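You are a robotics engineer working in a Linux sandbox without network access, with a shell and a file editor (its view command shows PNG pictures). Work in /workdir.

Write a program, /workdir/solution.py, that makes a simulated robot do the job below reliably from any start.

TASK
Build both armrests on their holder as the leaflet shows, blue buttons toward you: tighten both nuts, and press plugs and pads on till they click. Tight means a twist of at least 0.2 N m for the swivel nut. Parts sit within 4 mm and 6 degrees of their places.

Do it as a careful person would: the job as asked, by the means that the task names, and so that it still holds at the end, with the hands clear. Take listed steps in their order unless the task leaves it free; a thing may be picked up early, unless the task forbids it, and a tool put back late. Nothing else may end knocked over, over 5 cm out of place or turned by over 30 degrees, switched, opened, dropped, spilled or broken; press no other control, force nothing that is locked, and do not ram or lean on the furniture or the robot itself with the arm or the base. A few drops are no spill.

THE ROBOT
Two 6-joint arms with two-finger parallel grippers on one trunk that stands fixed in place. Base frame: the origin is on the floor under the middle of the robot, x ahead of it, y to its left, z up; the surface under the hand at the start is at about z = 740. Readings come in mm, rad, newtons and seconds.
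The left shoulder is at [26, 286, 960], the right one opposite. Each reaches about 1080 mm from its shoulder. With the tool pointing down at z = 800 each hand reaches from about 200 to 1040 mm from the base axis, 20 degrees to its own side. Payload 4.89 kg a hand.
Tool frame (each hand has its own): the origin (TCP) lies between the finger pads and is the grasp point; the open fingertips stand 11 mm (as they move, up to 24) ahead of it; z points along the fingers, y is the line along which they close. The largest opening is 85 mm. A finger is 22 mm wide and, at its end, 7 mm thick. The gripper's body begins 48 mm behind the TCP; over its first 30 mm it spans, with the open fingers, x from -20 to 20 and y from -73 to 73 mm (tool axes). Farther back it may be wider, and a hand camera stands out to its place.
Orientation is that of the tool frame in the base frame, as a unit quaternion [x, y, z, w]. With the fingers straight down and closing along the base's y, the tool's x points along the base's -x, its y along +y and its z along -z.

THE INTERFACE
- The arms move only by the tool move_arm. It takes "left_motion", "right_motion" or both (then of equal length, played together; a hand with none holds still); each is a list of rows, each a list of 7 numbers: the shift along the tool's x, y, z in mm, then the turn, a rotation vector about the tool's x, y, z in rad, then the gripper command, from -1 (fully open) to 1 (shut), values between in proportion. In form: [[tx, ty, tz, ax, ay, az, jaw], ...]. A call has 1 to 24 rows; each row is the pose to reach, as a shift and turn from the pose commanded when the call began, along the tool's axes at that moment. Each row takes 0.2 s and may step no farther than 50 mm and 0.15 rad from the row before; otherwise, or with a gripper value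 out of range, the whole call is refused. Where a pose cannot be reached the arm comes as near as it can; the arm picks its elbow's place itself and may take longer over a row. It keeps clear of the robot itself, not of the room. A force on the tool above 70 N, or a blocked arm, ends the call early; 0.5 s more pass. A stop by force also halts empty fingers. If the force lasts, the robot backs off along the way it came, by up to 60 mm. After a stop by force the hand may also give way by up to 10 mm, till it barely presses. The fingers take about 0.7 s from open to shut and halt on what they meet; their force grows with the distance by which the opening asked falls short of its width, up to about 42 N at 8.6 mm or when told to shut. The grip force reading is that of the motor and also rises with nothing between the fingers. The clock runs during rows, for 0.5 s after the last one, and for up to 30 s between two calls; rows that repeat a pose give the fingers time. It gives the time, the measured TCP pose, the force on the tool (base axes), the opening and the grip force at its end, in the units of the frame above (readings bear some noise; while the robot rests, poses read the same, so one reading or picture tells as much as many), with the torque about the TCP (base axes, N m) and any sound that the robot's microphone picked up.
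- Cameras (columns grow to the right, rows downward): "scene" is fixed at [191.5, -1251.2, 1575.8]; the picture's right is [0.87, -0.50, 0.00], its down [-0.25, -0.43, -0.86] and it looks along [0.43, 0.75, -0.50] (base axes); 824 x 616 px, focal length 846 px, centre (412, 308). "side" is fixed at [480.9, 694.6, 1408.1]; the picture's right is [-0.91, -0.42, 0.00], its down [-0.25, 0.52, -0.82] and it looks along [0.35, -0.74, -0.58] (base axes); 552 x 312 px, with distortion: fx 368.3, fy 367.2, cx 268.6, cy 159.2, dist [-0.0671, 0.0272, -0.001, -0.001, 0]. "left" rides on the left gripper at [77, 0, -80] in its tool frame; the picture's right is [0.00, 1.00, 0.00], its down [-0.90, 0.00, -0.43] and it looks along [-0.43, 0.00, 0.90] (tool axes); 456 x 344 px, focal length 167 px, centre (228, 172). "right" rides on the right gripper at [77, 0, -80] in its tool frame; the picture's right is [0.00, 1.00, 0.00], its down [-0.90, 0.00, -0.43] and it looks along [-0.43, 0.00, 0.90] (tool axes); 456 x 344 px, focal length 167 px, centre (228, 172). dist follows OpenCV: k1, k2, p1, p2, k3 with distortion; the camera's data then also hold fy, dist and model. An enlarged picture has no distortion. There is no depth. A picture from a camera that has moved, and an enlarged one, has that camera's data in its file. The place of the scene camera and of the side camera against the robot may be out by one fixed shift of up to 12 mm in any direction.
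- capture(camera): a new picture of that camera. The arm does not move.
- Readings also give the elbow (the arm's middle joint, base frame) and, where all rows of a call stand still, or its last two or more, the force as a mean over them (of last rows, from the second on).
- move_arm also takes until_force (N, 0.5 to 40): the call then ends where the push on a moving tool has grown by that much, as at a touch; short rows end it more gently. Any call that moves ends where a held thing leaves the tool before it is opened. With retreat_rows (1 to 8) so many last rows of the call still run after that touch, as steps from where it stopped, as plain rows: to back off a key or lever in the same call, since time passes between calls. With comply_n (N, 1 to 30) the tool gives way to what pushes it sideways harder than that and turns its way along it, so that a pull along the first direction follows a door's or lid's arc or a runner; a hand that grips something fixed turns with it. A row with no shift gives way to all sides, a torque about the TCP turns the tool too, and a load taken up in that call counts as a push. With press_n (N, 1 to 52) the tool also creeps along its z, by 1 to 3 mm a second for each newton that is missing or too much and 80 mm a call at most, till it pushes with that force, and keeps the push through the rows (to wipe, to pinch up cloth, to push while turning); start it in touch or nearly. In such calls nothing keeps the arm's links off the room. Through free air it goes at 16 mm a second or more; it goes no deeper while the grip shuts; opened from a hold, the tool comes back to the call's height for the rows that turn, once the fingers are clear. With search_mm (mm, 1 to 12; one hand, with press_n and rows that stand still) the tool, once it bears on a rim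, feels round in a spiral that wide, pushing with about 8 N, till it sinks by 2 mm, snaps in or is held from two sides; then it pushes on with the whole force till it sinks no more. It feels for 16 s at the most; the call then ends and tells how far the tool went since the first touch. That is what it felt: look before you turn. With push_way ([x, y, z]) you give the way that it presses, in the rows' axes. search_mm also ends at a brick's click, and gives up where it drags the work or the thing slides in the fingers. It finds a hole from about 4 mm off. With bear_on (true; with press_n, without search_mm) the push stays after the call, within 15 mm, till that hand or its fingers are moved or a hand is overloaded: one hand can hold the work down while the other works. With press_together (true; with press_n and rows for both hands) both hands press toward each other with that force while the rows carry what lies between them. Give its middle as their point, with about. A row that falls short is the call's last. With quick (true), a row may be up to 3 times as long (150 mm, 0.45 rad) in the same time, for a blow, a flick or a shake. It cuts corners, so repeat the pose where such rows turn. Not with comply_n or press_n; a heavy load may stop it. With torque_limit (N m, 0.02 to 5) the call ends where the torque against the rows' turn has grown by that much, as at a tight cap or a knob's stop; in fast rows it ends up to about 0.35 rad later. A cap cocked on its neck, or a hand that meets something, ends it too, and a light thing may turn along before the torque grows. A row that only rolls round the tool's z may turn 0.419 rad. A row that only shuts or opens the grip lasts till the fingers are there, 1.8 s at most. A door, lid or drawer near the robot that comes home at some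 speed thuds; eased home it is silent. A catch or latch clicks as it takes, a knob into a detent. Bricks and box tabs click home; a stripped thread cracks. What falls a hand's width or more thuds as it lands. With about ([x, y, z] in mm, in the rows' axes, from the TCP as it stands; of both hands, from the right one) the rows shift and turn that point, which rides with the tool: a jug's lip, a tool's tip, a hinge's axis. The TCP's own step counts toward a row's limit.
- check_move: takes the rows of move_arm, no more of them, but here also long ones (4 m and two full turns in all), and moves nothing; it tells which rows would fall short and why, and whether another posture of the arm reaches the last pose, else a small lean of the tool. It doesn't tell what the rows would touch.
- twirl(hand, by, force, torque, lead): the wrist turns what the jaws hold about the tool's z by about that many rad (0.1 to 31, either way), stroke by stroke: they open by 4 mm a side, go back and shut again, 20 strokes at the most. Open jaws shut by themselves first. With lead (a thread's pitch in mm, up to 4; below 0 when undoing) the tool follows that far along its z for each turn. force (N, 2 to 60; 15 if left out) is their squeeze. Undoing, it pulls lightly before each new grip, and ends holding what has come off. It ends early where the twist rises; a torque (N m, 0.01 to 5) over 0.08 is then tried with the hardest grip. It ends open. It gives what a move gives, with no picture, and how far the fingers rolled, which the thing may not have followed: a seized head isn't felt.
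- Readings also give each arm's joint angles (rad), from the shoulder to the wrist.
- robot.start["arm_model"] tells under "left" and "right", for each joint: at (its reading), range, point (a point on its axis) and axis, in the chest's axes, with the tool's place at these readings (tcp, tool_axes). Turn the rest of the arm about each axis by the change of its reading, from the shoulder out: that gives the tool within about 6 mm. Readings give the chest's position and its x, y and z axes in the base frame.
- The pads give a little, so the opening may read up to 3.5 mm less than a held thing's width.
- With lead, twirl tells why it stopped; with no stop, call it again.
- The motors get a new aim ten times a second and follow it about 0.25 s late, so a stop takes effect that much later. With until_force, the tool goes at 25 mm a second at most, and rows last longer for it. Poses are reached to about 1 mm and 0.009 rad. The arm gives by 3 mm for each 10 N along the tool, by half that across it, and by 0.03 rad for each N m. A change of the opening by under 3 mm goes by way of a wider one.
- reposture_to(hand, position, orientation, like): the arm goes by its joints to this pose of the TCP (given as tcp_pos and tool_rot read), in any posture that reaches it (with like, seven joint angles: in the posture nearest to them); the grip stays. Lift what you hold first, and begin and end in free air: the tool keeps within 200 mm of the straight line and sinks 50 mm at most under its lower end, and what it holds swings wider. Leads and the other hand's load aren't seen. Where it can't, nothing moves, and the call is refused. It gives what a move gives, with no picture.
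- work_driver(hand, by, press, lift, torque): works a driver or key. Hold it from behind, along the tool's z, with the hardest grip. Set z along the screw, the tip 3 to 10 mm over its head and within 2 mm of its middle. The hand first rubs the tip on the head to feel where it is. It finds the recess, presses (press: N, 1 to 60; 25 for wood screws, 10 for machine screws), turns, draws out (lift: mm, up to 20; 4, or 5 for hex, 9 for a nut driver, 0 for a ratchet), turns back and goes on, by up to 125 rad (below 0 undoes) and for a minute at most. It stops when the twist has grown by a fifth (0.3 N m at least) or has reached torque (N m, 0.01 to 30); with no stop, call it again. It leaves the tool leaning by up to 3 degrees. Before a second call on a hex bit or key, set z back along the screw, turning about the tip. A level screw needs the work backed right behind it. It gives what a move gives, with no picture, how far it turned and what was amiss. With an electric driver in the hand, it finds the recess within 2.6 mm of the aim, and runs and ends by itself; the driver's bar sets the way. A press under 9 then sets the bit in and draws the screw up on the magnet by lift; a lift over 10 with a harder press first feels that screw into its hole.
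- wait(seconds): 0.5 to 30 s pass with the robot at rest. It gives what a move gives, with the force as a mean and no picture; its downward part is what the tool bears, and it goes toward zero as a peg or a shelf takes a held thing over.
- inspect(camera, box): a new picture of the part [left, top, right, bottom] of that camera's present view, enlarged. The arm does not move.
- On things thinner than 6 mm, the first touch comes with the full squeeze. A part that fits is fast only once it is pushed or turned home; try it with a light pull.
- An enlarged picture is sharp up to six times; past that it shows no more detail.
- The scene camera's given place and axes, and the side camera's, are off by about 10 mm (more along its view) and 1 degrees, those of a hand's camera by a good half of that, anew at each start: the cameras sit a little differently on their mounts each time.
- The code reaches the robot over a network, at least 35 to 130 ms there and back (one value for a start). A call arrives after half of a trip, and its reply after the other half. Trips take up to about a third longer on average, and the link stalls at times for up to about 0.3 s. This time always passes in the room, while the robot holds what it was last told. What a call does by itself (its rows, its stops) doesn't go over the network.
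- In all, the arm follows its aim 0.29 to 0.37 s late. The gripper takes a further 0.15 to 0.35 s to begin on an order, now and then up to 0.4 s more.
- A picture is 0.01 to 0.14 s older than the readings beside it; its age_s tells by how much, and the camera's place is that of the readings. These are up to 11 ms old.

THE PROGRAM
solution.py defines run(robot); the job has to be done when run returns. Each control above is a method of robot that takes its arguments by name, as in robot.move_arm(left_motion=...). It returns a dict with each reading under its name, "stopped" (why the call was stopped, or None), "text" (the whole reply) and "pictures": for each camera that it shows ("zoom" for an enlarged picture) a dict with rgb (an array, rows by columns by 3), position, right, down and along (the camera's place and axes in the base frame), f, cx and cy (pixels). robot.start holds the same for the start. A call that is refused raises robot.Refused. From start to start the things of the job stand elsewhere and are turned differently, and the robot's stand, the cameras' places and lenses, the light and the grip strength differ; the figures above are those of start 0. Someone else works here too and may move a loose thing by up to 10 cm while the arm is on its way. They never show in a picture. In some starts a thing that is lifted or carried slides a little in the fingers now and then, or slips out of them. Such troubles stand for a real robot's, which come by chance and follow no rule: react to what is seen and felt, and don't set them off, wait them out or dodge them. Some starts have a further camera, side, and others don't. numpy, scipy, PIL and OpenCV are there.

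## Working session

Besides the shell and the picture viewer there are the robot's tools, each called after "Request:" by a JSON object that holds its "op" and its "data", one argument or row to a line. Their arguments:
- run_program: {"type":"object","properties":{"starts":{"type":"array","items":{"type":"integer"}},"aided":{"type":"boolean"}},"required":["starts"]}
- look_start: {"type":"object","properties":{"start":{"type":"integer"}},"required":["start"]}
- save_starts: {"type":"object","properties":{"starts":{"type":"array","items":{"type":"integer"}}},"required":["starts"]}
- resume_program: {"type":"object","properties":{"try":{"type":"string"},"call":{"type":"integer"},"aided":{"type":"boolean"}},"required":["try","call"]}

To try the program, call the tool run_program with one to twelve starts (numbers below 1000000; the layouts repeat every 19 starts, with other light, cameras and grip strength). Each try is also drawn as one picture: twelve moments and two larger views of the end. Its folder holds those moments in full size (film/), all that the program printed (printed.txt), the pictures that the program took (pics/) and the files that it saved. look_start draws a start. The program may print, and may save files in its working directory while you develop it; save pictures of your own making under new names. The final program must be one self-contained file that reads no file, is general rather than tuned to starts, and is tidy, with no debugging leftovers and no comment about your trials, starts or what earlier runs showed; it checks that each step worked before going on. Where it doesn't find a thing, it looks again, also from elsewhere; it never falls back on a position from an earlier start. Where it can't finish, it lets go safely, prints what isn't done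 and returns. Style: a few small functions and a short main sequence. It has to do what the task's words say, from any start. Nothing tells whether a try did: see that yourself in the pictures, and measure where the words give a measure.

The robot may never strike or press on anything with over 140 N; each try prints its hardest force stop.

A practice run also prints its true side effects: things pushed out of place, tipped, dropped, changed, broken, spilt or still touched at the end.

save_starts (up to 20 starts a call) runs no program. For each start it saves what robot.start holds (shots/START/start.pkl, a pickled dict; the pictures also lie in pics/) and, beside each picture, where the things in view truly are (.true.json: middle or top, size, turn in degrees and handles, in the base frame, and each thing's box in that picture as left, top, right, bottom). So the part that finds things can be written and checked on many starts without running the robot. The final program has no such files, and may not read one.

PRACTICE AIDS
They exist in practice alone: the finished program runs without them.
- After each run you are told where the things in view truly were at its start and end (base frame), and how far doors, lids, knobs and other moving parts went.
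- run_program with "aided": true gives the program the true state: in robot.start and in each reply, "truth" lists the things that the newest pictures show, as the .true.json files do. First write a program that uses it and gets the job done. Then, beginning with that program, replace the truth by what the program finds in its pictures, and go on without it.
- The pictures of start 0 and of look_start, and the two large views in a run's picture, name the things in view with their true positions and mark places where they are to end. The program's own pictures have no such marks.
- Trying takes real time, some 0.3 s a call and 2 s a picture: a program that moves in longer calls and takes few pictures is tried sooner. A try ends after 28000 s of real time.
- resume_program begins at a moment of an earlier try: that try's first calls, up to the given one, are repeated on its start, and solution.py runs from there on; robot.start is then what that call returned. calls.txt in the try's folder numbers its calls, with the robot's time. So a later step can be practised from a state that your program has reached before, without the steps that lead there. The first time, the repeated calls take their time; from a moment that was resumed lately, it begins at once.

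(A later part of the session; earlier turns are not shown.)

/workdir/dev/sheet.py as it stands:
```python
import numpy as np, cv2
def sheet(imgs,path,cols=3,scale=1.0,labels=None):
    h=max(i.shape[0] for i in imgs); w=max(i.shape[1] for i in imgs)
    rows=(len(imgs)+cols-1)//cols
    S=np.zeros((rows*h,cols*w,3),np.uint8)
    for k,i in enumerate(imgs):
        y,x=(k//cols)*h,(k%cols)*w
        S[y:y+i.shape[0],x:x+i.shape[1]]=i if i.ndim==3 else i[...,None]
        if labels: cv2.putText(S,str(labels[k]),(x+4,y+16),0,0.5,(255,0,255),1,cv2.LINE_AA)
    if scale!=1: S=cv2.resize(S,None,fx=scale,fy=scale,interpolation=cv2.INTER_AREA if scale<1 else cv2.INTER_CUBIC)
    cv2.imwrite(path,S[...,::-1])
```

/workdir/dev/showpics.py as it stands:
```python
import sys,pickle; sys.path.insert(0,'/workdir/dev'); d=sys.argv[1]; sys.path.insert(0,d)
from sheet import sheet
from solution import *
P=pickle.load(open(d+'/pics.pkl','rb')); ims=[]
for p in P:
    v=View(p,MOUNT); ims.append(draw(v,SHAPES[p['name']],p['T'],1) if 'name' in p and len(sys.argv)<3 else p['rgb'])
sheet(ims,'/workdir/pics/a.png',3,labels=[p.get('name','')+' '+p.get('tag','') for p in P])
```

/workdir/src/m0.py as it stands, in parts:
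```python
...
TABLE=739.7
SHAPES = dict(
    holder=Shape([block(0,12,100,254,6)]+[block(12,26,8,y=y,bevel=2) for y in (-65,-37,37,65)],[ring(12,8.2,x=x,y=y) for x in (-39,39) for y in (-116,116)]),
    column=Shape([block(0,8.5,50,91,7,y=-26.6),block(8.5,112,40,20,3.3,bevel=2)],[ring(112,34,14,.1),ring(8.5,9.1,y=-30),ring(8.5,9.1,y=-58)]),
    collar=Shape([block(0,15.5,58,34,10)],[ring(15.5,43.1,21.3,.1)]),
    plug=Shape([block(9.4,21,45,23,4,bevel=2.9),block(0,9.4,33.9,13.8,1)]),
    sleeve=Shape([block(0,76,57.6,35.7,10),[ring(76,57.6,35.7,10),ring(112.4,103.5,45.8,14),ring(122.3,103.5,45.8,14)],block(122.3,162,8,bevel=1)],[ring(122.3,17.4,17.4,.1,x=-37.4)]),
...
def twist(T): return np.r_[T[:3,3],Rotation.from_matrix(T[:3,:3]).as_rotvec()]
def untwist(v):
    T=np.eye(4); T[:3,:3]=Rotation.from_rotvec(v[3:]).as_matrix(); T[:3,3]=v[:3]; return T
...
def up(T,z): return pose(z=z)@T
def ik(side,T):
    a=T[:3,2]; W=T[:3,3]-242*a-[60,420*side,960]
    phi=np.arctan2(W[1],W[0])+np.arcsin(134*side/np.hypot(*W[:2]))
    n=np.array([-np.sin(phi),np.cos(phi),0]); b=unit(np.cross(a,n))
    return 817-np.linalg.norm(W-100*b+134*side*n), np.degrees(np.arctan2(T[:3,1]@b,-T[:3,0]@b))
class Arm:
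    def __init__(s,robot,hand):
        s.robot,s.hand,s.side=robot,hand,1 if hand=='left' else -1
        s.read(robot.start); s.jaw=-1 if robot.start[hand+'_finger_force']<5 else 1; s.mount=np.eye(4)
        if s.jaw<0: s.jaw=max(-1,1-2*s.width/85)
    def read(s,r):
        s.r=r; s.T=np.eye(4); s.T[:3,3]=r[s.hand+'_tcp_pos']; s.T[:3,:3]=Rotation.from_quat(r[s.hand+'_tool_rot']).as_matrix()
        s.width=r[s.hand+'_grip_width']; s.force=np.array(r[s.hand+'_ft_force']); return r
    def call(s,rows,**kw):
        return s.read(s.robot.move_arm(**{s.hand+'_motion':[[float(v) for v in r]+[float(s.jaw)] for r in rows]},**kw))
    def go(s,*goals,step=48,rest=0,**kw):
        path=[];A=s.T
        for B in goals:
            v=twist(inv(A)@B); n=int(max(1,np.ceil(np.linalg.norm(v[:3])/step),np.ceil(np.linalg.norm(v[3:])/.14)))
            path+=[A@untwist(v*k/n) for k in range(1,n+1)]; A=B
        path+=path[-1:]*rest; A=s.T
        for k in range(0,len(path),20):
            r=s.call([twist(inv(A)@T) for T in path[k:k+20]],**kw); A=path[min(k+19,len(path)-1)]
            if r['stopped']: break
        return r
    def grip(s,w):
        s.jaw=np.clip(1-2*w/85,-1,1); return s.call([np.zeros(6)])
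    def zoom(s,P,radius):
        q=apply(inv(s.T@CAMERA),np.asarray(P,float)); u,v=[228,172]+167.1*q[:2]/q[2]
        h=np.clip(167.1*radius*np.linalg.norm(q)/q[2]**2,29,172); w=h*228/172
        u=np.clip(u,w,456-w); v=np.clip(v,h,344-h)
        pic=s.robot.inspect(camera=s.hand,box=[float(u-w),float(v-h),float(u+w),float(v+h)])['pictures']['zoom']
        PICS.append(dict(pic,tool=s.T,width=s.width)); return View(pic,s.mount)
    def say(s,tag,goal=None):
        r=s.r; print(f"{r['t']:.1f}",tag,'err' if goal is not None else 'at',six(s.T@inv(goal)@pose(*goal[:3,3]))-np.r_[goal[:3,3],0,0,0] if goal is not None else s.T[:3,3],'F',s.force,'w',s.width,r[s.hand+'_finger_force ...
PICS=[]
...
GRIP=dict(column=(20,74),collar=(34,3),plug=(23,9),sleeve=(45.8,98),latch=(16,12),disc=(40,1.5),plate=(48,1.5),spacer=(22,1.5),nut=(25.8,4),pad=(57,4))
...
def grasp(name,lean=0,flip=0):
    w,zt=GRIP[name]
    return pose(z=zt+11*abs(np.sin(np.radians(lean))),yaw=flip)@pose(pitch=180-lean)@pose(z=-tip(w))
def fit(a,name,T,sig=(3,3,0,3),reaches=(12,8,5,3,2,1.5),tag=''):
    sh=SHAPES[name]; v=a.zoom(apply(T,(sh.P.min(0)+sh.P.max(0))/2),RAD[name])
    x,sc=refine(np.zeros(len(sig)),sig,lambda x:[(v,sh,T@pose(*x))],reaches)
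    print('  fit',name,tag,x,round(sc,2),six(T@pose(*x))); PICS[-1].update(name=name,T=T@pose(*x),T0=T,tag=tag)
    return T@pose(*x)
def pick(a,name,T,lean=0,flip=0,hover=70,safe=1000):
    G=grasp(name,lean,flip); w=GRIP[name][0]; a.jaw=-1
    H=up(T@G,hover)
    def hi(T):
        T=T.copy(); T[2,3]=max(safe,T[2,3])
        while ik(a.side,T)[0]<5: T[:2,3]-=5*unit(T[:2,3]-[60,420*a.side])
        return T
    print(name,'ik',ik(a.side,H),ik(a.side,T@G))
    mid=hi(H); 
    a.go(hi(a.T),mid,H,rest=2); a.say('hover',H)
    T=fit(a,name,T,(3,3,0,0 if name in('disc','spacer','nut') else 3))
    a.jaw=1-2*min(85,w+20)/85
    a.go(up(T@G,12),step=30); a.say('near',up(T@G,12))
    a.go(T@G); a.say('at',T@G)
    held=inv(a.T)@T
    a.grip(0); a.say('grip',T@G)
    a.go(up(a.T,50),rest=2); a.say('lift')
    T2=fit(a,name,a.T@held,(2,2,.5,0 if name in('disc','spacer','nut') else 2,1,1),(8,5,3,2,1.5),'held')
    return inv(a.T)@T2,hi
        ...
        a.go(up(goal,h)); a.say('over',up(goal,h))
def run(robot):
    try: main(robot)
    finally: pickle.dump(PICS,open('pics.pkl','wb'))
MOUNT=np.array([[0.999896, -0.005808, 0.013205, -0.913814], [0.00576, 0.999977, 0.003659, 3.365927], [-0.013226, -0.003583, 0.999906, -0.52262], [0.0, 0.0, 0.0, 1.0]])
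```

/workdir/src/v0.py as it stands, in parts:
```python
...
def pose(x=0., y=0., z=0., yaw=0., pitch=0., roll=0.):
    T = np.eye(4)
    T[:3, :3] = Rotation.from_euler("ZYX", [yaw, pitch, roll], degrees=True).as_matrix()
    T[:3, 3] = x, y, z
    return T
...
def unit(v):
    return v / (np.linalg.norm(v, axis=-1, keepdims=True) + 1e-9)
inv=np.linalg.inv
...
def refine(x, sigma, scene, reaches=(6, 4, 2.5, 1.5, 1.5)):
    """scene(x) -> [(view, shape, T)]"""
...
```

```bash
cd /workdir/src && python - <<'EOF'
s=open('m0.py').read()
s=s.replace("s.read(robot.start); s.jaw","s.read(robot.start); s.aim=s.T; s.jaw")
s=s.replace("path=[];A=s.T","path=[];A=s.aim")
s=s.replace("""path+=path[-1:]*rest; A=s.T
        for k in range(0,len(path),20):
            r=s.call([twist(inv(A)@T) for T in path[k:k+20]],**kw); A=path[min(k+19,len(path)-1)]
            if r['stopped']: break
        return r""","""path+=path[-1:]*rest; A=s.aim
        for k in range(0,len(path),20):
            r=s.call([twist(inv(A)@T) for T in path[k:k+20]],**kw); A=path[min(k+19,len(path)-1)]
            if r['stopped']: break
        s.aim=s.T if r['stopped'] or 'press_n' in kw or 'comply_n' in kw else A@untwist(.35*twist(inv(A)@s.T))
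        return r""")
s=s.replace("if not l.startswith(('left_','right_','t:','chest'))","if not l.startswith(('left','right','t:','chest','stopped'))")
s=s[:s.index("def pick(")]+'''def fetch(a,name,T,target,lean=0,flip=0,hover=70,carry=790,over=20):
    G=grasp(name,lean,flip); w=GRIP[name][0]; rnd=0 if name in('disc','spacer','nut') else 3
    def hi(T,safe):
        T=T.copy(); T[2,3]=max(safe,T[2,3])
        while ik(a.side,T)[0]<5: T[:2,3]-=5*unit(T[:2,3]-[60,420*a.side])
        return T
    for attempt in range(3):
        a.jaw=-1; H=up(T@G,hover)
        a.go(hi(a.aim,980),hi(H,980),H,rest=2)
        T=fit(a,name,T,(3,3,0,rnd))
        a.jaw=1-2*min(85,w+20)/85
        a.go(up(T@G,12),step=30)
        a.go(T@G)
        held=inv(a.T)@T
        a.grip(0); a.say('grip',T@G)
        z=max(carry,target[2,3]+over)+G[2,3]
        H=up(target@G,over)
        r=a.go(hi(a.aim,z),hi(H,z),H,rest=2); a.say('carried')
        if a.width>5: break
        th=[t for t in r['truth'] if name in t['name']]; a.jaw=-1; a.go(up(a.T,80)); r=a.robot.capture(camera='scene')
        th=min([t for t in r['truth'] if name in t['name']],key=lambda t:np.hypot(*(np.array(t['centre'][:2])-a.T[:2,3]))); print(th)
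        T=pose(*th['centre'][:2],TABLE,th['yaw']-90)@pose(0,26.6 if name=='column' else 0)
    T2=fit(a,name,a.T@held,(2,2,1,rnd,1,1),(8,5,3,2,1.5),'held')
    return inv(a.T)@T2
def line_up(a,goal):
    for h in (8,4,2):
        a.go(up(goal,h)); a.say('over',up(goal,h))
def leave(a,name,w=None,h=60):
    a.grip(w or min(85,GRIP[name][0]+16)); a.say('open'); a.aim=a.T; a.go(up(a.T,h),rest=2)
ST=pose(800.15,-255.3,TABLE+12,0)
'''+s[s.index("def run("):]
open('m0.py','w').write(s)
EOF
cat > t1.py <<'EOF'
def main(robot):
    a=Arm(robot,'right'); a.mount=MOUNT; b=Arm(robot,'left')
    b.go(pose(450,520,1060,0,180))
    T=pose(1006,-613.5,TABLE,-36)@pose(0,27); P=ST@pose(yaw=180,z=14)
    goal=P@inv(fetch(a,'column',T,P,-20,180,60))
    line_up(a,goal)
    a.go(up(goal,-17),step=3,until_force=10); a.say('in',goal)
    leave(a,'column')
    C=fit(a,'column',ST@pose(yaw=180),(2,2,2,2))@pose(yaw=180)
    P=C@pose(z=112)
    goal=P@inv(fetch(a,'collar',pose(744,-409,TABLE,158-180),P))
    line_up(a,goal)
    a.go(up(goal,-68),step=5,until_force=10); a.say('in',goal)
    leave(a,'collar',h=90)
    fit(a,'collar',ST@pose(z=8.5),(2,2,2,2))
    goal=P@inv(fetch(a,'plug',pose(708.3,-128.8,TABLE,24),P))
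    line_up(a,goal)
    for k in range(1,9):
        a.go(up(goal,-2*k),step=2,until_force=30); a.say('in',goal)
        if a.force[2]>30: break
    leave(a,'plug')
    fit(a,'plug',ST@pose(z=102.6),(2,2,2,2))
EOF
cat v0.py m0.py t1.py > ../solution.py
```

```text
(no output)
```

Request:
{"op": "run_program", "data": {
  "starts": [0],
  "aided": true
}}

```text
start 0: the program ran to its end; ended at 95 s after 67 calls; force stops 0; side effects: none; picture: runs/009_start0/film.png
truly, at the start (base frame, mm): armrest column middle [1041.0, 284.0, 796.0], turned 158.0 degrees; guide collar middle [864.0, 235.0, 748.0], turned 62.0 degrees; armrest sleeve middle [854.0, 348.0, 821.0], turned 2.0 degrees; swivel latch middle [719.0, 41.0, 753.0], turned 51.0 degrees; swivel disc middle [661.0, -26.0, 744.0], turned 126.0 degrees; swivel plate middle [948.0, 107.0, 749.0], turned -91.0 degrees; brass spacer middle [710.0, 231.0, 744.0], turned -167.0 degrees; armrest column middle [1006.0, -614.0, 796.0], turned 54.0 degrees; guide collar middle [744.0, -409.0, 748.0], turned 68.0 degrees; armrest sleeve middle [856.0, -697.0, 821.0], turned 54.0 degrees; swivel latch middle [929.0, -498.0, 753.0], turned 110.0 degrees; swivel disc middle [839.0, -464.0, 744.0], turned -144.0 degrees; swivel plate middle [895.0, -370.0, 749.0], turned 103.0 degrees; brass spacer middle [682.0, -310.0, 744.0], turned 3.0 degrees; glide plug middle [630.0, 201.0, 750.0], turned -161.0 degrees; swivel nut middle [773.0, 281.0, 747.0], turned -164.0 degrees
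truly, at the end (base frame, mm): armrest column middle [1041.0, 284.0, 796.0], turned 158.0 degrees; guide collar middle [864.0, 235.0, 748.0], turned 62.0 degrees; armrest sleeve middle [854.0, 348.0, 821.0], turned 2.0 degrees; swivel latch middle [719.0, 41.0, 753.0], turned 51.0 degrees; swivel disc middle [661.0, -26.0, 744.0], turned 126.0 degrees; swivel plate middle [948.0, 107.0, 749.0], turned -91.0 degrees; brass spacer middle [710.0, 231.0, 744.0], turned -167.0 degrees; armrest column middle [799.0, -229.0, 808.0], turned -92.0 degrees; guide collar middle [799.0, -256.0, 770.0], turned 88.0 degrees; armrest sleeve middle [856.0, -697.0, 821.0], turned 54.0 degrees; swivel latch middle [742.0, -606.0, 748.0], turned 156.0 degrees; swivel disc middle [825.0, -457.0, 744.0], turned -140.0 degrees; swivel plate middle [895.0, -370.0, 749.0], turned 103.0 degrees; brass spacer middle [682.0, -310.0, 744.0], turned 3.0 degrees; glide plug middle [630.0, 201.0, 750.0], turned -161.0 degrees; swivel nut middle [773.0, 281.0, 747.0], turned -164.0 degrees
45.0 grip err [-0.1  0.6  0.2 -0.1 -0.2 -0.2] F [-0.2  0.  -0.2] w 0.0 33.8  []
47.9 carried at [ 800.4 -255.   911. ] F [-0.7 -0.7 -0.9] w 0.0 34.0  []
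{'name': 'guide collar', 'centre': [669.0, -392.0, 748.0], 'size': [34.0, 58.0, 16.0], 'yaw': 71.0, 'tilt': 0, 'foot_top_z': [740.0, 756.0]}
  fit collar  [ 0.1  0.9  0.  -0. ] 0.37 [ 669.4 -391.2  739.7  -19.     0.     0. ]
57.2 grip err [-0.9 -0.6 -1.   0.  -0.2 -0.2] F [ 0.7 -0.1  0.2] w 33.8 41.4  []
60.0 carried at [ 799.8 -256.6  909.9] F [ 0.4 -0.3 -1.1] w 33.8 41.0  []
  fit collar held [ 0.7 -0.7 -0.7 -0.1 -0.1  0.2] 0.48 [ 801.1 -256.2  883.8   -0.1    0.2    0.6]
61.1 over err [-0.5 -0.6 -0.3 -0.  -0.  -0.1] F [-0.5  0.  -0.2] w 33.8 41.7  []
62.0 over err [-0.6 -0.4  0.8 -0.   0.1 -0.1] F [-0.3  0.3 -0.4] w 33.8 41.6  []
62.8 over err [-0.7 -0.5  0.1 -0.   0.1 -0.1] F [ 0.3 -0.1 -0.9] w 33.8 41.4  []
66.5 in err [ -0.8   0.7 -67.2  -0.   -0.   -0.1] F [1.1 0.  1.2] w 33.8 41.3  []
67.8 open at [ 797.3 -255.3  823.1] F [-0.3 -0.9 -0.3] w 49.6 0.1  []
  fit collar  [-1.5  0.   0.6 -2.8] 0.3 [ 798.7 -255.3  760.8   -2.8    0.     0. ]
  fit plug  [-0.1  0.3  0.  -0.4] 0.42 [ 708.1 -128.5  739.7   23.6    0.     0. ]
76.5 grip err [-0.7  0.   0.3  0.3 -0.2  0. ] F [ 0.1  0.3 -0.5] w 22.7 41.5  []
79.4 carried at [ 797.8 -255.7  916.5] F [0.  0.3 0.3] w 22.7 42.0  []
  fit plug held [ 0.4  0.4 -2.8  0.4  0.1  0.1] 0.45 [ 798.4 -255.8  880.1   -0.1    0.5   -0.1]
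80.4 over err [-0.9 -0.3 -0.3 -0.   0.  -0.4] F [ 0.5  0.1 -1.3] w 22.7 41.9  []
81.3 over err [-1.3 -0.4 -0.9 -0.  -0.2  0.2] F [ 0.7 -0.4  0.5] w 22.7 41.6  []
82.2 over err [ 0.1 -0.1 -0.  -0.  -0.3  0.2] F [ 0.1 -0.4  0.1] w 22.7 41.9  []
83.2 in err [ 0.4  0.2 -1.8 -0.   0.4 -0.1] F [-0.3  0.5  1.3] w 22.7 42.0  []
84.3 in err [ 1.1  0.2 -2.3 -0.   0.4 -0.1] F [-1.2  1.2  4.7] w 22.7 42.0  []
85.4 in err [ 0.3  0.3 -2.5 -0.  -0.1 -0.3] F [-2.1  1.3  8.4] w 22.7 41.7  []
86.5 in err [ 0.   0.1 -2.9 -0.2 -0.3  0.2] F [-1.2  2.3 11.4] w 22.7 41.5  []
87.5 in err [ 0.1 -0.1 -7.8 -0.1  0.   0.1] F [-2.3  0.3 10.2] w 22.7 41.7  []
88.6 in err [  0.1   0.  -10.   -0.1   0.    0.2] F [-1.2  1.7 14.5] w 22.7 42.4  ['heard: snap']
89.7 in err [  0.1   0.  -10.1  -0.1   0.    0.1] F [-2.6 -0.7 17.4] w 22.7 41.4  []
90.9 in err [  0.1   0.1 -10.2  -0.   -0.1   0.1] F [-5.9 -0.6 25.5] w 22.7 41.5  []
93.0 open at [ 799.  -255.8  890.4] F [0.2 0.1 0.3] w 38.6 0.0  []
  fit plug  [-0.2 -0.5 -0.5 -0.4] 0.37 [ 799.9 -255.8  853.8   -0.4    0.     0. ]
```

```bash
cd /workdir; cut -c1-260 runs/009_start0/printed.txt | head -30; python dev/showpics.py runs/009_start0
```

```text
  fit column  [-0.7 -0.9  0.   0.8] 0.49 [1020.8 -592.   739.7  -35.2    0.     0. ]
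12.9 grip err [-0.5  0.6  0.5 -0.1  0.2  0. ] F [-0.5 -0.2 -0.8] w 19.9 41.5  []
16.2 carried at [ 910.9 -420.2  889.6] F [ 0.2 -0.6  0. ] w 0.3 32.9 stopped in row 14 (right hand): the held thing left the tool; the commanded pose is now the measured one []
{'name': 'armrest column', 'centre': [877.0, -474.0, 801.0], 'size': [91.0, 50.0, 112.0], 'yaw': 21.0, 'tilt': 7, 'foot_top_z': [740.0, 862.0]}
  fit column  [-1.   1.   0.  -1.7] 0.23 [ 902.4 -463.2  739.7  -70.7    0.     0. ]
24.8 grip err [-0.6 -0.5  3.5  0.2  0.9 -0.3] F [ 0.5 -0.1  6.1] w 20.4 41.2  []
29.3 carried at [ 808.6 -254.3  886.9] F [-0.8  0.  -3.1] w 20.4 41.9  []
  fit column held [-1.7 -1.   3.4  0.4  1.8 -0.7] 0.44 [ 802.2 -253.3  789.4 -179.6    1.8   -0.8]
30.4 over err [ 1.2  0.1 -0.3  0.  -0.2 -0.2] F [ 0.5  0.3 -3.5] w 20.4 41.9  []
31.3 over err [0.5 0.6 0.  0.1 0.2 0.1] F [ 0.1 -0.3 -3.9] w 20.4 41.4  []
32.1 over err [ 0.3  0.4 -0.4  0.1  0.2  0.1] F [ 0.3 -0.1 -2.6] w 20.4 41.7  []
34.2 in err [  0.   -0.8 -13.2  -0.    0.3   0.1] F [0.7 1.7 4.8] w 20.4 41.5  []
36.1 open at [ 809.5 -255.8  849.9] F [0.4 0.4 0. ] w 35.7 0.1  []
  fit column  [ 0.7  0.5  0.5 -0.1] 0.44 [ 799.5 -255.8  752.2  179.9    0.     0. ]
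  fit collar  [0.8 0.5 0.  0.4] 0.39 [ 744.9 -408.8  739.7  -21.6    0.     0. ]
45.0 grip err [-0.1  0.6  0.2 -0.1 -0.2 -0.2] F [-0.2  0.  -0.2] w 0.0 33.8  []
47.9 carried at [ 800.4 -255.   911. ] F [-0.7 -0.7 -0.9] w 0.0 34.0  []
{'name': 'guide collar', 'centre': [669.0, -392.0, 748.0], 'size': [34.0, 58.0, 16.0], 'yaw': 71.0, 'tilt': 0, 'foot_top_z': [740.0, 756.0]}
  fit collar  [ 0.1  0.9  0.  -0. ] 0.37 [ 669.4 -391.2  739.7  -19.     0.     0. ]
57.2 grip err [-0.9 -0.6 -1.   0.  -0.2 -0.2] F [ 0.7 -0.1  0.2] w 33.8 41.4  []
60.0 carried at [ 799.8 -256.6  909.9] F [ 0.4 -0.3 -1.1] w 33.8 41.0  []
  fit collar held [ 0.7 -0.7 -0.7 -0.1 -0.1  0.2] 0.48 [ 801.1 -256.2  883.8   -0.1    0.2    0.6]
61.1 over err [-0.5 -0.6 -0.3 -0.  -0.  -0.1] F [-0.5  0.  -0.2] w 33.8 41.7  []
62.0 over err [-0.6 -0.4  0.8 -0.   0.1 -0.1] F [-0.3  0.3 -0.4] w 33.8 41.6  []
62.8 over err [-0.7 -0.5  0.1 -0.   0.1 -0.1] F [ 0.3 -0.1 -0.9] w 33.8 41.4  []
66.5 in err [ -0.8   0.7 -67.2  -0.   -0.   -0.1] F [1.1 0.  1.2] w 33.8 41.3  []
67.8 open at [ 797.3 -255.3  823.1] F [-0.3 -0.9 -0.3] w 49.6 0.1  []
  fit collar  [-1.5  0.   0.6 -2.8] 0.3 [ 798.7 -255.3  760.8   -2.8    0.     0. ]
  fit plug  [-0.1  0.3  0.  -0.4] 0.42 [ 708.1 -128.5  739.7   23.6    0.     0. ]
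76.5 grip err [-0.7  0.   0.3  0.3 -0.2  0. ] F [ 0.1  0.3 -0.5] w 22.7 41.5  []
```

```bash
cd /workdir/src && cat > t3.py <<'EOF'
def push(a,goal,depth,force=10,step=3):
    a.go(up(goal,-depth),step=step,until_force=force); a.say('in',goal)
def main(robot):
    a=Arm(robot,'right'); a.mount=MOUNT
    C=pose(799.8,-255.8,TABLE+12)
    P=C@pose(z=123.6)
    goal=P@inv(fetch(a,'sleeve',pose(856,-696.5,TABLE,144),P,hover=60))
    line_up(a,goal)
    push(a,goal,15); 
    for k in range(3):
        push(a,goal,105,12,6)
        if a.force[2]>8: break
    leave(a,'sleeve',h=70)
    S=fit(a,'sleeve',C@pose(z=24.5),(2,2,2,2))
    P=S@pose(-37.4,0,122.3)
    goal=P@inv(fetch(a,'latch',pose(719,41,TABLE,51),P,over=20))
    line_up(a,goal)
    push(a,goal,20)
    leave(a,'latch',h=70)
    fit(a,'latch',P@pose(z=-11),(2,2,4,2))
    P=S@pose(z=162)
    goal=P@inv(fetch(a,'disc',pose(825,-457,TABLE,0),P))
    line_up(a,goal)
    push(a,goal,43)
    leave(a,'disc',h=70)
    fit(a,'disc',S@pose(z=122.3),(2,2,2,0))
    goal=P@inv(fetch(a,'plate',pose(895,-370,TABLE,13),P))
    line_up(a,goal)
    push(a,goal,35)
    leave(a,'plate',h=70)
    fit(a,'plate',S@pose(z=130.3),(2,2,2,2))
    goal=P@inv(fetch(a,'spacer',pose(682,-310,TABLE,0),P))
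    line_up(a,goal)
    push(a,goal,26)
    leave(a,'spacer',h=70)
    fit(a,'spacer',S@pose(z=140),(2,2,2,0))
    goal=P@inv(fetch(a,'nut',pose(761.8,-333.4,TABLE,0),P))
    line_up(a,goal)
    push(a,goal,16,5,2)
EOF
cat v0.py m0.py t3.py > ../solution.py
```

```text
(no output)
```

Request:
{"op": "resume_program", "data": {
  "try": "009_start0",
  "call": 67,
  "aided": true
}}

```text
start 0: the program ran to its end; ended at 243 s after 104 calls; force stops 2, the hardest at 70 N; side effects: none; picture: runs/010_start0/film.png
truly, at the start (base frame, mm): armrest column middle [1041.0, 284.0, 796.0], turned 158.0 degrees; guide collar middle [864.0, 235.0, 748.0], turned 62.0 degrees; armrest sleeve middle [854.0, 348.0, 821.0], turned 2.0 degrees; swivel latch middle [719.0, 41.0, 753.0], turned 51.0 degrees; swivel disc middle [661.0, -26.0, 744.0], turned 126.0 degrees; swivel plate middle [948.0, 107.0, 749.0], turned -91.0 degrees; brass spacer middle [710.0, 231.0, 744.0], turned -167.0 degrees; armrest column middle [1006.0, -614.0, 796.0], turned 54.0 degrees; guide collar middle [744.0, -409.0, 748.0], turned 68.0 degrees; armrest sleeve middle [856.0, -697.0, 821.0], turned 54.0 degrees; swivel latch middle [929.0, -498.0, 753.0], turned 110.0 degrees; swivel disc middle [839.0, -464.0, 744.0], turned -144.0 degrees; swivel plate middle [895.0, -370.0, 749.0], turned 103.0 degrees; brass spacer middle [682.0, -310.0, 744.0], turned 3.0 degrees; glide plug middle [630.0, 201.0, 750.0], turned -161.0 degrees; swivel nut middle [773.0, 281.0, 747.0], turned -164.0 degrees
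truly, at the end (base frame, mm): armrest column middle [1041.0, 284.0, 796.0], turned 158.0 degrees; guide collar middle [864.0, 235.0, 748.0], turned 62.0 degrees; armrest sleeve middle [854.0, 348.0, 821.0], turned 2.0 degrees; swivel latch middle [768.0, -241.0, 877.0], turned -11.0 degrees; swivel disc middle [678.0, 50.0, 744.0], turned 128.0 degrees; swivel plate middle [948.0, 107.0, 749.0], turned -91.0 degrees; brass spacer middle [710.0, 231.0, 744.0], turned -167.0 degrees; armrest column middle [871.0, -377.0, 786.0], turned -55.0 degrees; guide collar middle [737.0, -418.0, 748.0], turned 61.0 degrees; armrest sleeve middle [804.0, -248.0, 833.0], turned -101.0 degrees; swivel latch middle [913.0, -493.0, 753.0], turned 97.0 degrees; swivel disc middle [796.0, -390.0, 744.0], turned 145.0 degrees; swivel plate middle [898.0, -366.0, 749.0], turned 112.0 degrees; brass spacer middle [758.0, -397.0, 744.0], turned 110.0 degrees; glide plug middle [630.0, 201.0, 750.0], turned -161.0 degrees; swivel nut middle [773.0, 281.0, 747.0], turned -164.0 degrees
9 41.7  []
189.9 over err [-0.6  0.1 -0.3  0.2 -0.1  0.2] F [-0.8 -0.3 -0.3] w 21.9 41.7  []
190.8 over err [ 0.2 -0.2 -0.4  0.2 -0.1  0.2] F [ 0.3 -0.3 -0.3] w 21.9 41.8  []
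193.7 in err [  0.6  -0.7 -19.6  -0.3   0.   -0.3] F [0.3 0.3 0. ] w 21.9 42.0 stopped in row 10 (right hand): the force on the tool changed by as much as was asked; the commanded pose now lies on the row's line, as far along as the tool got []
195.0 open at [ 800.9 -255.7  940.1] F [1.1 0.7 0.5] w 37.8 0.1  []
  fit spacer  [-0.2 -0.3  1.   0. ] 0.14 [ 801.4 -255.3  911.4    2.5    0.     0. ]
  fit nut  [-0.2  0.1  0.   0. ] 0.39 [ 761.6 -333.3  739.7    0.     0.     0. ]
203.8 grip err [ 5.   0.8 66.1  1.1 -2.   4.5] F [ 0.3 -1.1  1. ] w 0.0 31.6  ['stops so far: 2, the hardest at 70 N']
206.2 carried at [ 797.8 -257.5  981.3] F [-0.8  0.5  0.8] w 0.0 31.9  ['stops so far: 2, the hardest at 70 N']
{'name': 'swivel nut', 'centre': [773.0, 281.0, 747.0], 'size': [26.0, 26.0, 14.0], 'yaw': -164.0, 'tilt': 0, 'foot_top_z': [740.0, 754.0]}
  fit nut  [0.3 0.3 0.  0. ] 0.41 [772.7 281.2 739.7 106.    0.    0. ]
215.8 grip err [-66.  -63.4 138.6  -0.2  -0.6   0.6] F [-0.3 -0.1 -0.3] w 0.1 30.6  ['stops so far: 2, the hardest at 70 N']
220.5 carried at [ 759.6 -296.4 1067.4] F [ 0.4 -0.3  0.3] w 0.1 30.8  ['stops so far: 2, the hardest at 70 N']
{'name': 'swivel nut', 'centre': [773.0, 281.0, 747.0], 'size': [26.0, 26.0, 14.0], 'yaw': -164.0, 'tilt': 0, 'foot_top_z': [740.0, 754.0]}
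  fit nut  [0.3 0.1 0.  0. ] 0.41 [772.8 281.3 739.7 106.    0.    0. ]
230.1 grip err [-64.5 -66.6 151.3   0.1  -0.9   0.9] F [0.3 0.8 0.6] w 0.1 32.5  ['stops so far: 2, the hardest at 70 N']
234.8 carried at [ 760.3 -300.4 1073.1] F [-0.4  0.4 -0.4] w 0.1 33.1  ['stops so far: 2, the hardest at 70 N']
{'name': 'swivel nut', 'centre': [773.0, 281.0, 747.0], 'size': [26.0, 26.0, 14.0], 'yaw': -164.0, 'tilt': 0, 'foot_top_z': [740.0, 754.0]}
  fit nut held [ 0.2 -1.3  0.1  0.  -0.1  0.1] 0.05 [ 785.5 -405.6 1032.     2.3   -0.5    2.1]
238.0 over err [-20.2 -18.   39.5  -0.3  -0.2  -0. ] F [-0.6  0.2  0.7] w 85.3 0.0  ['stops so far: 2, the hardest at 70 N']
238.9 over err [-14.  -11.   25.2  -0.2  -0.2   0.1] F [-0.3  0.   0.2] w 85.3 0.0  ['stops so far: 2, the hardest at 70 N']
239.8 over err [-8.7 -7.9 18.2  0.2 -0.3  0.2] F [-0.2 -0.2  0.4] w 85.3 0.1  ['stops so far: 2, the hardest at 70 N']
243.1 in err [-5.5 -5.9 -6.7  0.3 -0.2  0.1] F [0.7 0.3 0.9] w 85.3 0.0  ['stops so far: 2, the hardest at 70 N']
```

```bash
cd /workdir; sed 's/the commanded pose now.*got//' runs/010_start0/printed.txt | cut -c1-200 | head -60; python dev/showpics.py runs/010_start0
```

```text
  fit sleeve  [ 0.2  0.2  0.  -0.6] 0.59 [ 855.8 -696.5  739.7  143.4    0.     0. ]
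98.4 grip err [ 1.2 -0.1  1.3  0.1  0.1 -0.1] F [ 0.1 -0.2  0.3] w 45.5 41.8  []
104.8 carried at [ 799.  -255.4 1014.6] F [ 0.2 -0.2 -1.8] w 45.5 41.6  []
  fit sleeve held [ 0.5  0.6  0.1 -0.3 -0.   0.5] 0.49 [ 800.8 -254.6  893.5    0.1   -0.1    0.3]
105.8 over err [-1.2 -0.2 -0.4  0.1 -0.2  0.3] F [-0.2 -0.7 -2.3] w 45.5 42.0  []
106.7 over err [-0.4  0.5  0.7 -0.   0.2 -0.1] F [ 0.6  0.2 -2. ] w 45.5 41.5  []
107.6 over err [-0.3  0.5  0.8 -0.   0.2 -0.1] F [ 0.  -0.2 -1.2] w 45.5 41.2  []
109.5 in err [  0.8  -0.3 -15.3  -0.    0.2  -0.1] F [-0.2  0.4 -1.5] w 45.5 42.0  []
113.7 in err [   0.8   -1.7 -105.2   -0.     0.2   -0.1] F [ 0.   0.4 -1.9] w 45.5 41.3  []
114.6 in err [   0.5   -0.2 -105.4   -0.     0.2   -0.1] F [ 0.  -0.3 -1.7] w 45.5 42.6  []
115.5 in err [  -0.8   -0.  -105.    -0.    -0.5    0.1] F [ 0.3 -0.2 -2.1] w 45.5 41.7  []
116.8 open at [ 797.3 -256.   891.5] F [ 0.3 -0.7 -0.1] w 62.5 0.0  []
  fit sleeve  [ 1.8  0.7 -5.8  2.5] 0.17 [ 801.6 -255.1  770.4    2.5    0.     0. ]
  fit latch  [-0.2 -0.   0.   0.4] 0.33 [718.9  40.8 739.7  51.4   0.    0. ]
125.7 grip err [ 1.2  0.2  0.1  0.   0.5 -0.1] F [ 0.4  0.1 -0.5] w 15.9 41.6  []
129.2 carried at [ 764.6 -256.   949.6] F [-0.1  0.5 -0.5] w 15.9 41.8  []
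  fit latch held [ 2.9 -0.6 -2.7  0.3 -1.3 -0.5] 0.35 [ 766.5 -255.5  910.3    2.9   -1.2   -0.1]
130.2 over err [ 0.2 -0.1 -0.  -0.1 -0.2 -0.1] F [-0.1  0.2  0. ] w 15.9 41.7  []
131.1 over err [ 0.2  0.  -0.2 -0.1 -0.   0. ] F [-0.3  1.   0.9] w 15.9 42.2  []
132.0 over err [ 0.9 -0.3 -0.2 -0.1 -0.   0. ] F [ 0.1 -0.1  0.3] w 15.9 42.0  []
134.2 in err [  0.5  -0.9 -19.9  -0.1  -0.2  -0.1] F [ 0.2  0.3 -0.2] w 15.9 41.7  []
135.5 open at [ 763.7 -258.1  912.1] F [-0.6  0.2  0.2] w 31.7 0.0  []
  fit latch  [ 0.8 -0.4 -4.2  2.2] 0.12 [ 765.  -257.1  877.5    4.7    0.     0. ]
  fit disc  [0.2 0.1 0.  0. ] 0.04 [ 825.2 -456.9  739.7    0.     0.     0. ]
145.8 grip err [-0.1 -0.3 -0.5  0.   0.   0.2] F [0.2 1.1 0.3] w 37.1 41.8  []
149.1 carried at [ 800.  -256.9  976.4] F [ 0.5 -0.3  1.4] w 37.1 41.6  []
  fit disc held [-0.6  0.2  1.4  0.   0.4  0.1] 0.1 [ 799.5 -256.5  954.5    2.7    0.     0.4]
150.1 over err [-1.4 -0.5  1.1  0.3 -0.4  0. ] F [-0.1  0.   0.5] w 37.1 40.7  []
151.0 over err [-0.7  0.5 -0.5  0.3 -0.4  0. ] F [0.  0.1 1. ] w 37.1 41.9  []
151.9 over err [ 0.1 -0.2 -0.3 -0.4  0.4 -0.2] F [ 0.4 -0.7 -1.1] w 37.1 41.6  []
155.5 in err [  0.4   1.9 -41.8   0.3  -0.2   0.3] F [-0.6  0.2  2.4] w 35.6 35.4  []
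156.8 open at [ 802.6 -253.5  910.7] F [ 0.2 -0.4 -0.2] w 56.5 0.1  []
  fit disc  [-0.8 -1.9  2.8  0. ] 0.11 [ 800.9 -257.   895.5    2.5    0.     0. ]
  fit plate  [ 6.6 -1.8  0.   0.6] 0.23 [ 901.9 -370.2  739.7   13.6    0.     0. ]
165.3 grip err [ 0.7  0.3 11.2  0.1  0.2  1. ] F [-2.8  0.1  9.9] w 29.4 27.4 stopped in row 1 (right hand): the held thing left the tool; the commanded pose is now the measured one []
168.4 carried at [ 802.8 -257.2  982.2] F [ 0.2 -0.1  0.7] w 29.4 27.1  []
  fit plate held [ 1.  -0.2  0.5  0.4  0.6  0.1] 0.14 [ 803.7 -256.   954.5    2.8    0.6    1.5]
169.4 over err [ 0.9 -1.9  4.3  0.3  0.2  0.6] F [ 0.4 -0.2 -0.1] w 29.4 27.6  []
170.2 over err [ 0.6 -0.3  3.4 -0.3  0.   0.6] F [0.4 0.7 0. ] w 29.4 27.4  []
171.1 over err [ 0.5 -0.5  2.1 -0.3  0.   0.6] F [-0.1  0.   0.8] w 29.4 27.5  []
174.4 in err [ -0.2  -0.6 -34.3   0.4  -0.1  -0.1] F [-0.5 -0.2 -0.7] w 29.4 27.9  []
175.9 open at [ 800.  -256.2  925.8] F [-0.5 -0.9  0.8] w 64.2 0.1  []
  fit plate  [ 1.2  1.7 -9.5 -1.8] 0.17 [ 802.7 -253.3  891.2    0.7    0.     0. ]
  fit spacer  [0.5 0.4 0.  0. ] 0.38 [ 682.5 -309.6  739.7    0.     0.     0. ]
185.1 grip err [-0.4  0.9  1.  -0.2 -0.1 -0.1] F [0.9 1.3 1.1] w 21.9 42.0  []
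188.0 carried at [ 800.6 -252.9  976.7] F [ 0.6 -0.3 -0.3] w 21.9 41.7  []
  fit spacer held [ 0.8  0.9 -0.6  0.   0.2  0.1] 0.52 [ 801.7 -252.7  949.4    2.6    0.4    0.5]
189.0 over err [-1.   1.7 -0.4  0.2 -0.1  0.2] F [0.8 0.1 0. ] w 21.9 41.7  []
189.9 over err [-0.6  0.1 -0.3  0.2 -0.1  0.2] F [-0.8 -0.3 -0.3] w 21.9 41.7  []
190.8 over err [ 0.2 -0.2 -0.4  0.2 -0.1  0.2] F [ 0.3 -0.3 -0.3] w 21.9 41.8  []
193.7 in err [  0.6  -0.7 -19.6  -0.3   0.   -0.3] F [0.3 0.3 0. ] w 21.9 42.0 stopped in row 10 (right hand): the force on the tool changed by as much as was asked;  []
195.0 open at [ 800.9 -255.7  940.1] F [1.1 0.7 0.5] w 37.8 0.1  []
  fit spacer  [-0.2 -0.3  1.   0. ] 0.14 [ 801.4 -255.3  911.4    2.5    0.     0. ]
  fit nut  [-0.2  0.1  0.   0. ] 0.39 [ 761.6 -333.3  739.7    0.     0.     0. ]
203.8 grip err [ 5.   0.8 66.1  1.1 -2.   4.5] F [ 0.3 -1.1  1. ] w 0.0 31.6  ['stops so far: 2, the hardest at 70 N']
206.2 carried at [ 797.8 -257.5  981.3] F [-0.8  0.5  0.8] w 0.0 31.9  ['stops so far: 2, the hardest at 70 N']
{'name': 'swivel nut', 'centre': [773.0, 281.0, 747.0], 'size': [26.0, 26.0, 14.0], 'yaw': -164.0, 'tilt': 0, 'foot_top_z': [740.0, 754.0]}
  fit nut  [0.3 0.3 0.  0. ] 0.41 [772.7 281.2 739.7 106.    0.    0. ]
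215.8 grip err [-66.  -63.4 138.6  -0.2  -0.6   0.6] F [-0.3 -0.1 -0.3] w 0.1 30.6  ['stops so far: 2, the hardest at 70 N']
220.5 carried at [ 759.6 -296.4 1067.4] F [ 0.4 -0.3  0.3] w 0.1 30.8  ['stops so far: 2, the hardest at 70 N']
```

View /workdir/runs/010_start0/film.png

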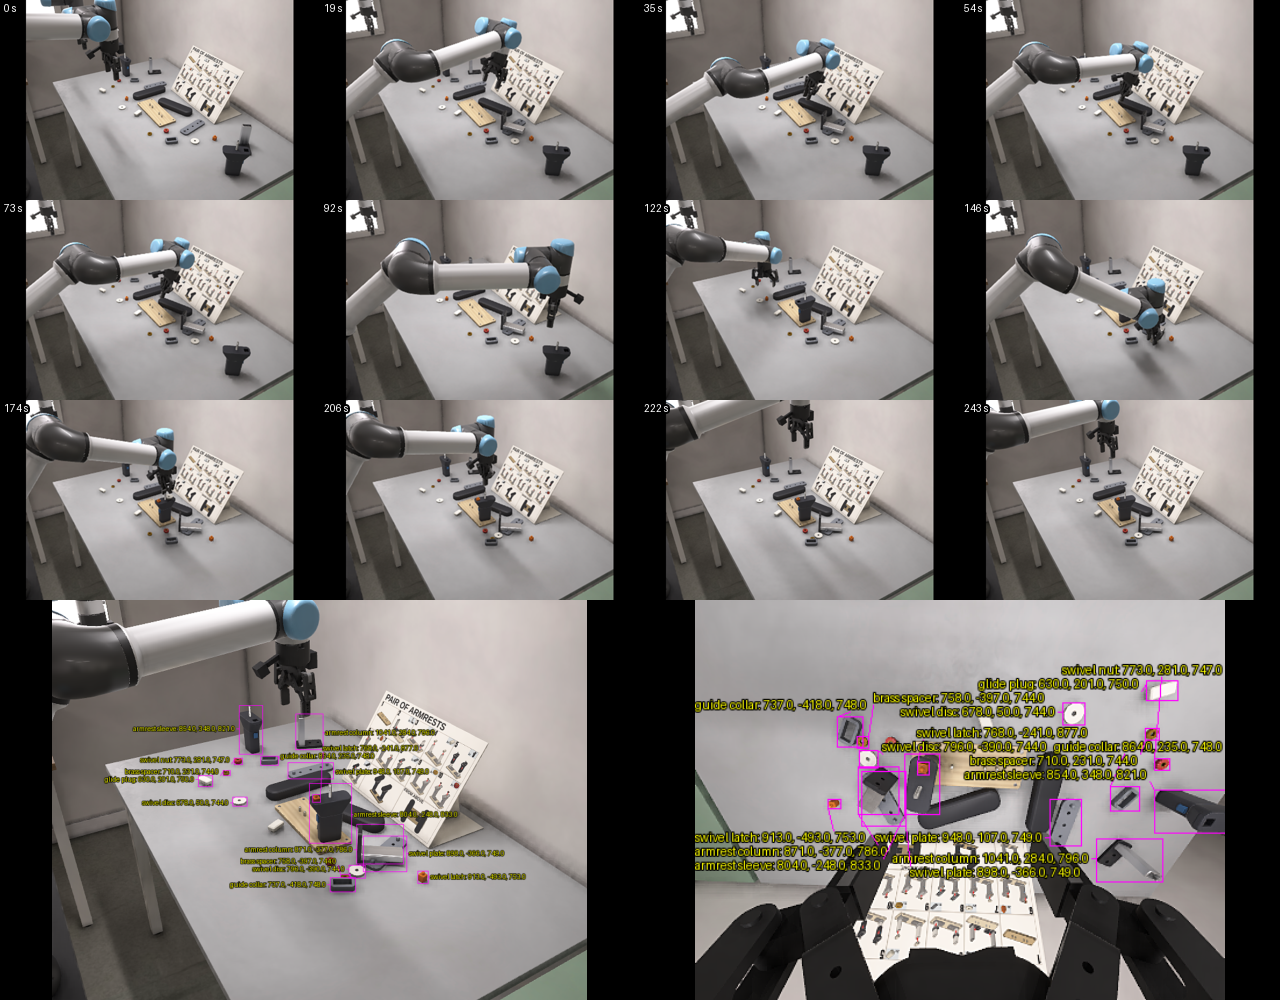

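```bash
cd /workdir/src && cat > t4.py <<'EOF'
def push(a,goal,depth,force=10,step=3):
    a.go(up(goal,-depth),step=step,until_force=force); a.say('in',goal)
def calibrate(a,H):
    views=[]; phi=np.degrees(np.arctan2(H[1,3]-420*a.side,H[0,3]-60))+8*a.side
    for yaw,lean,off in ((0,30,5),(80,5,15),(0,-5,15),(-80,-5,10)):
        T=pose(*H[:3,3],phi+yaw,180-lean)@pose(pitch=-off)@pose(z=-330)@pose(pitch=off)@pose(-77,0,80)
        while ik(a.side,T)[0]<5: T[:2,3]-=5*unit(T[:2,3]-[60,420*a.side])
        a.go(T,rest=2); views.append(a.zoom(H[:3,3],140))
    def scene(x):
        for v in views: v.T=v.given@pose(*x[:6])
        return [(v,SHAPES['holder'],H@pose(*x[6:])) for v in views]
    x,s=refine(np.zeros(10),[4,4,4,1,1,1,10,10,.3,3],scene,(14,9,6,4,2.5,1.5,1.5)); print('cal',x.round(2).tolist(),s)
    a.mount=pose(*x[:6]); return H@pose(*x[6:])
def check(a,name,T,sig):
    T=fit(a,name,T,sig)
    if a.score<.2: raise SystemError(name)
    return T
def main(robot):
    a=Arm(robot,'right'); b=Arm(robot,'left')
    b.go(pose(450,520,1060,0,180))
    ST=calibrate(a,pose(800,-160,TABLE))@pose(0,-95,12)
    T=pose(1006,-613.5,TABLE,-36)@pose(0,27); P=ST@pose(yaw=180,z=14)
    goal=P@inv(fetch(a,'column',T,P,-20,180,60,778))
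    line_up(a,goal)
    push(a,goal,17)
    leave(a,'column')
    C=check(a,'column',ST@pose(yaw=180),(2,2,2,2))@pose(yaw=180)
    P=C@pose(z=112)
    goal=P@inv(fetch(a,'collar',pose(744,-409,TABLE,158-180),P))
    line_up(a,goal)
    push(a,goal,68,10,5)
    leave(a,'collar',h=90)
    check(a,'collar',ST@pose(z=9.5),(2,2,2,2))
    goal=P@inv(fetch(a,'plug',pose(708.3,-128.8,TABLE,24),P))
    line_up(a,goal)
    a.go(goal,press_n=25,rest=4); a.say('press',goal)
    leave(a,'plug')
    check(a,'plug',ST@pose(z=102.6),(2,2,2,2))
    P=C@pose(z=123.6)
    goal=P@inv(fetch(a,'sleeve',pose(856,-696.5,TABLE,144),P,hover=60))
    line_up(a,goal)
    push(a,goal,15); 
    for k in range(3):
        push(a,goal,105,12,6)
        if a.force[2]>8: break
    leave(a,'sleeve',h=70)
    S=check(a,'sleeve',C@pose(z=24.5),(2,2,2,2))
    P=S@pose(-37.4,0,122.3)
    goal=P@inv(fetch(a,'latch',pose(929,-498,TABLE,20),P,over=20))
    line_up(a,goal)
    push(a,goal,20)
    leave(a,'latch',h=70)
    fit(a,'latch',P@pose(z=-11),(2,2,4,2))
    P=S@pose(z=162)
    goal=P@inv(fetch(a,'disc',pose(839,-464,TABLE,0),P))
    line_up(a,goal)
    push(a,goal,43)
    leave(a,'disc',h=70)
    check(a,'disc',S@pose(z=122.3),(2,2,2,0))
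    goal=P@inv(fetch(a,'plate',pose(895,-370,TABLE,13),P))
    line_up(a,goal)
    push(a,goal,35)
    leave(a,'plate',h=70)
    check(a,'plate',S@pose(z=130.3),(2,2,2,2))
    goal=P@inv(fetch(a,'spacer',pose(682,-310,TABLE,0),P))
    line_up(a,goal)
    push(a,goal,26)
    leave(a,'spacer',h=70)
    check(a,'spacer',S@pose(z=140),(2,2,2,0))
    goal=P@inv(fetch(a,'nut',pose(761.8,-333.4,TABLE,0),P))
    line_up(a,goal)
    push(a,goal,16,5,2)
EOF
python - <<'EOF'
s=open('m0.py').read()
s=s.replace("PICS[-1].update(name=name,","a.score=sc; PICS[-1].update(mount=a.mount,name=name,")
s=s.replace("    try: main(robot)\n","    try: main(robot)\n    except SystemError as e: print('abort',e)\n")
open('m0.py','w').write(s)
EOF
sed -i "s/View(p,MOUNT)/View(p,p.get('mount',np.eye(4)))/" ../dev/showpics.py
cat v0.py m0.py t4.py > ../solution.py
```

```text
(no output)
```

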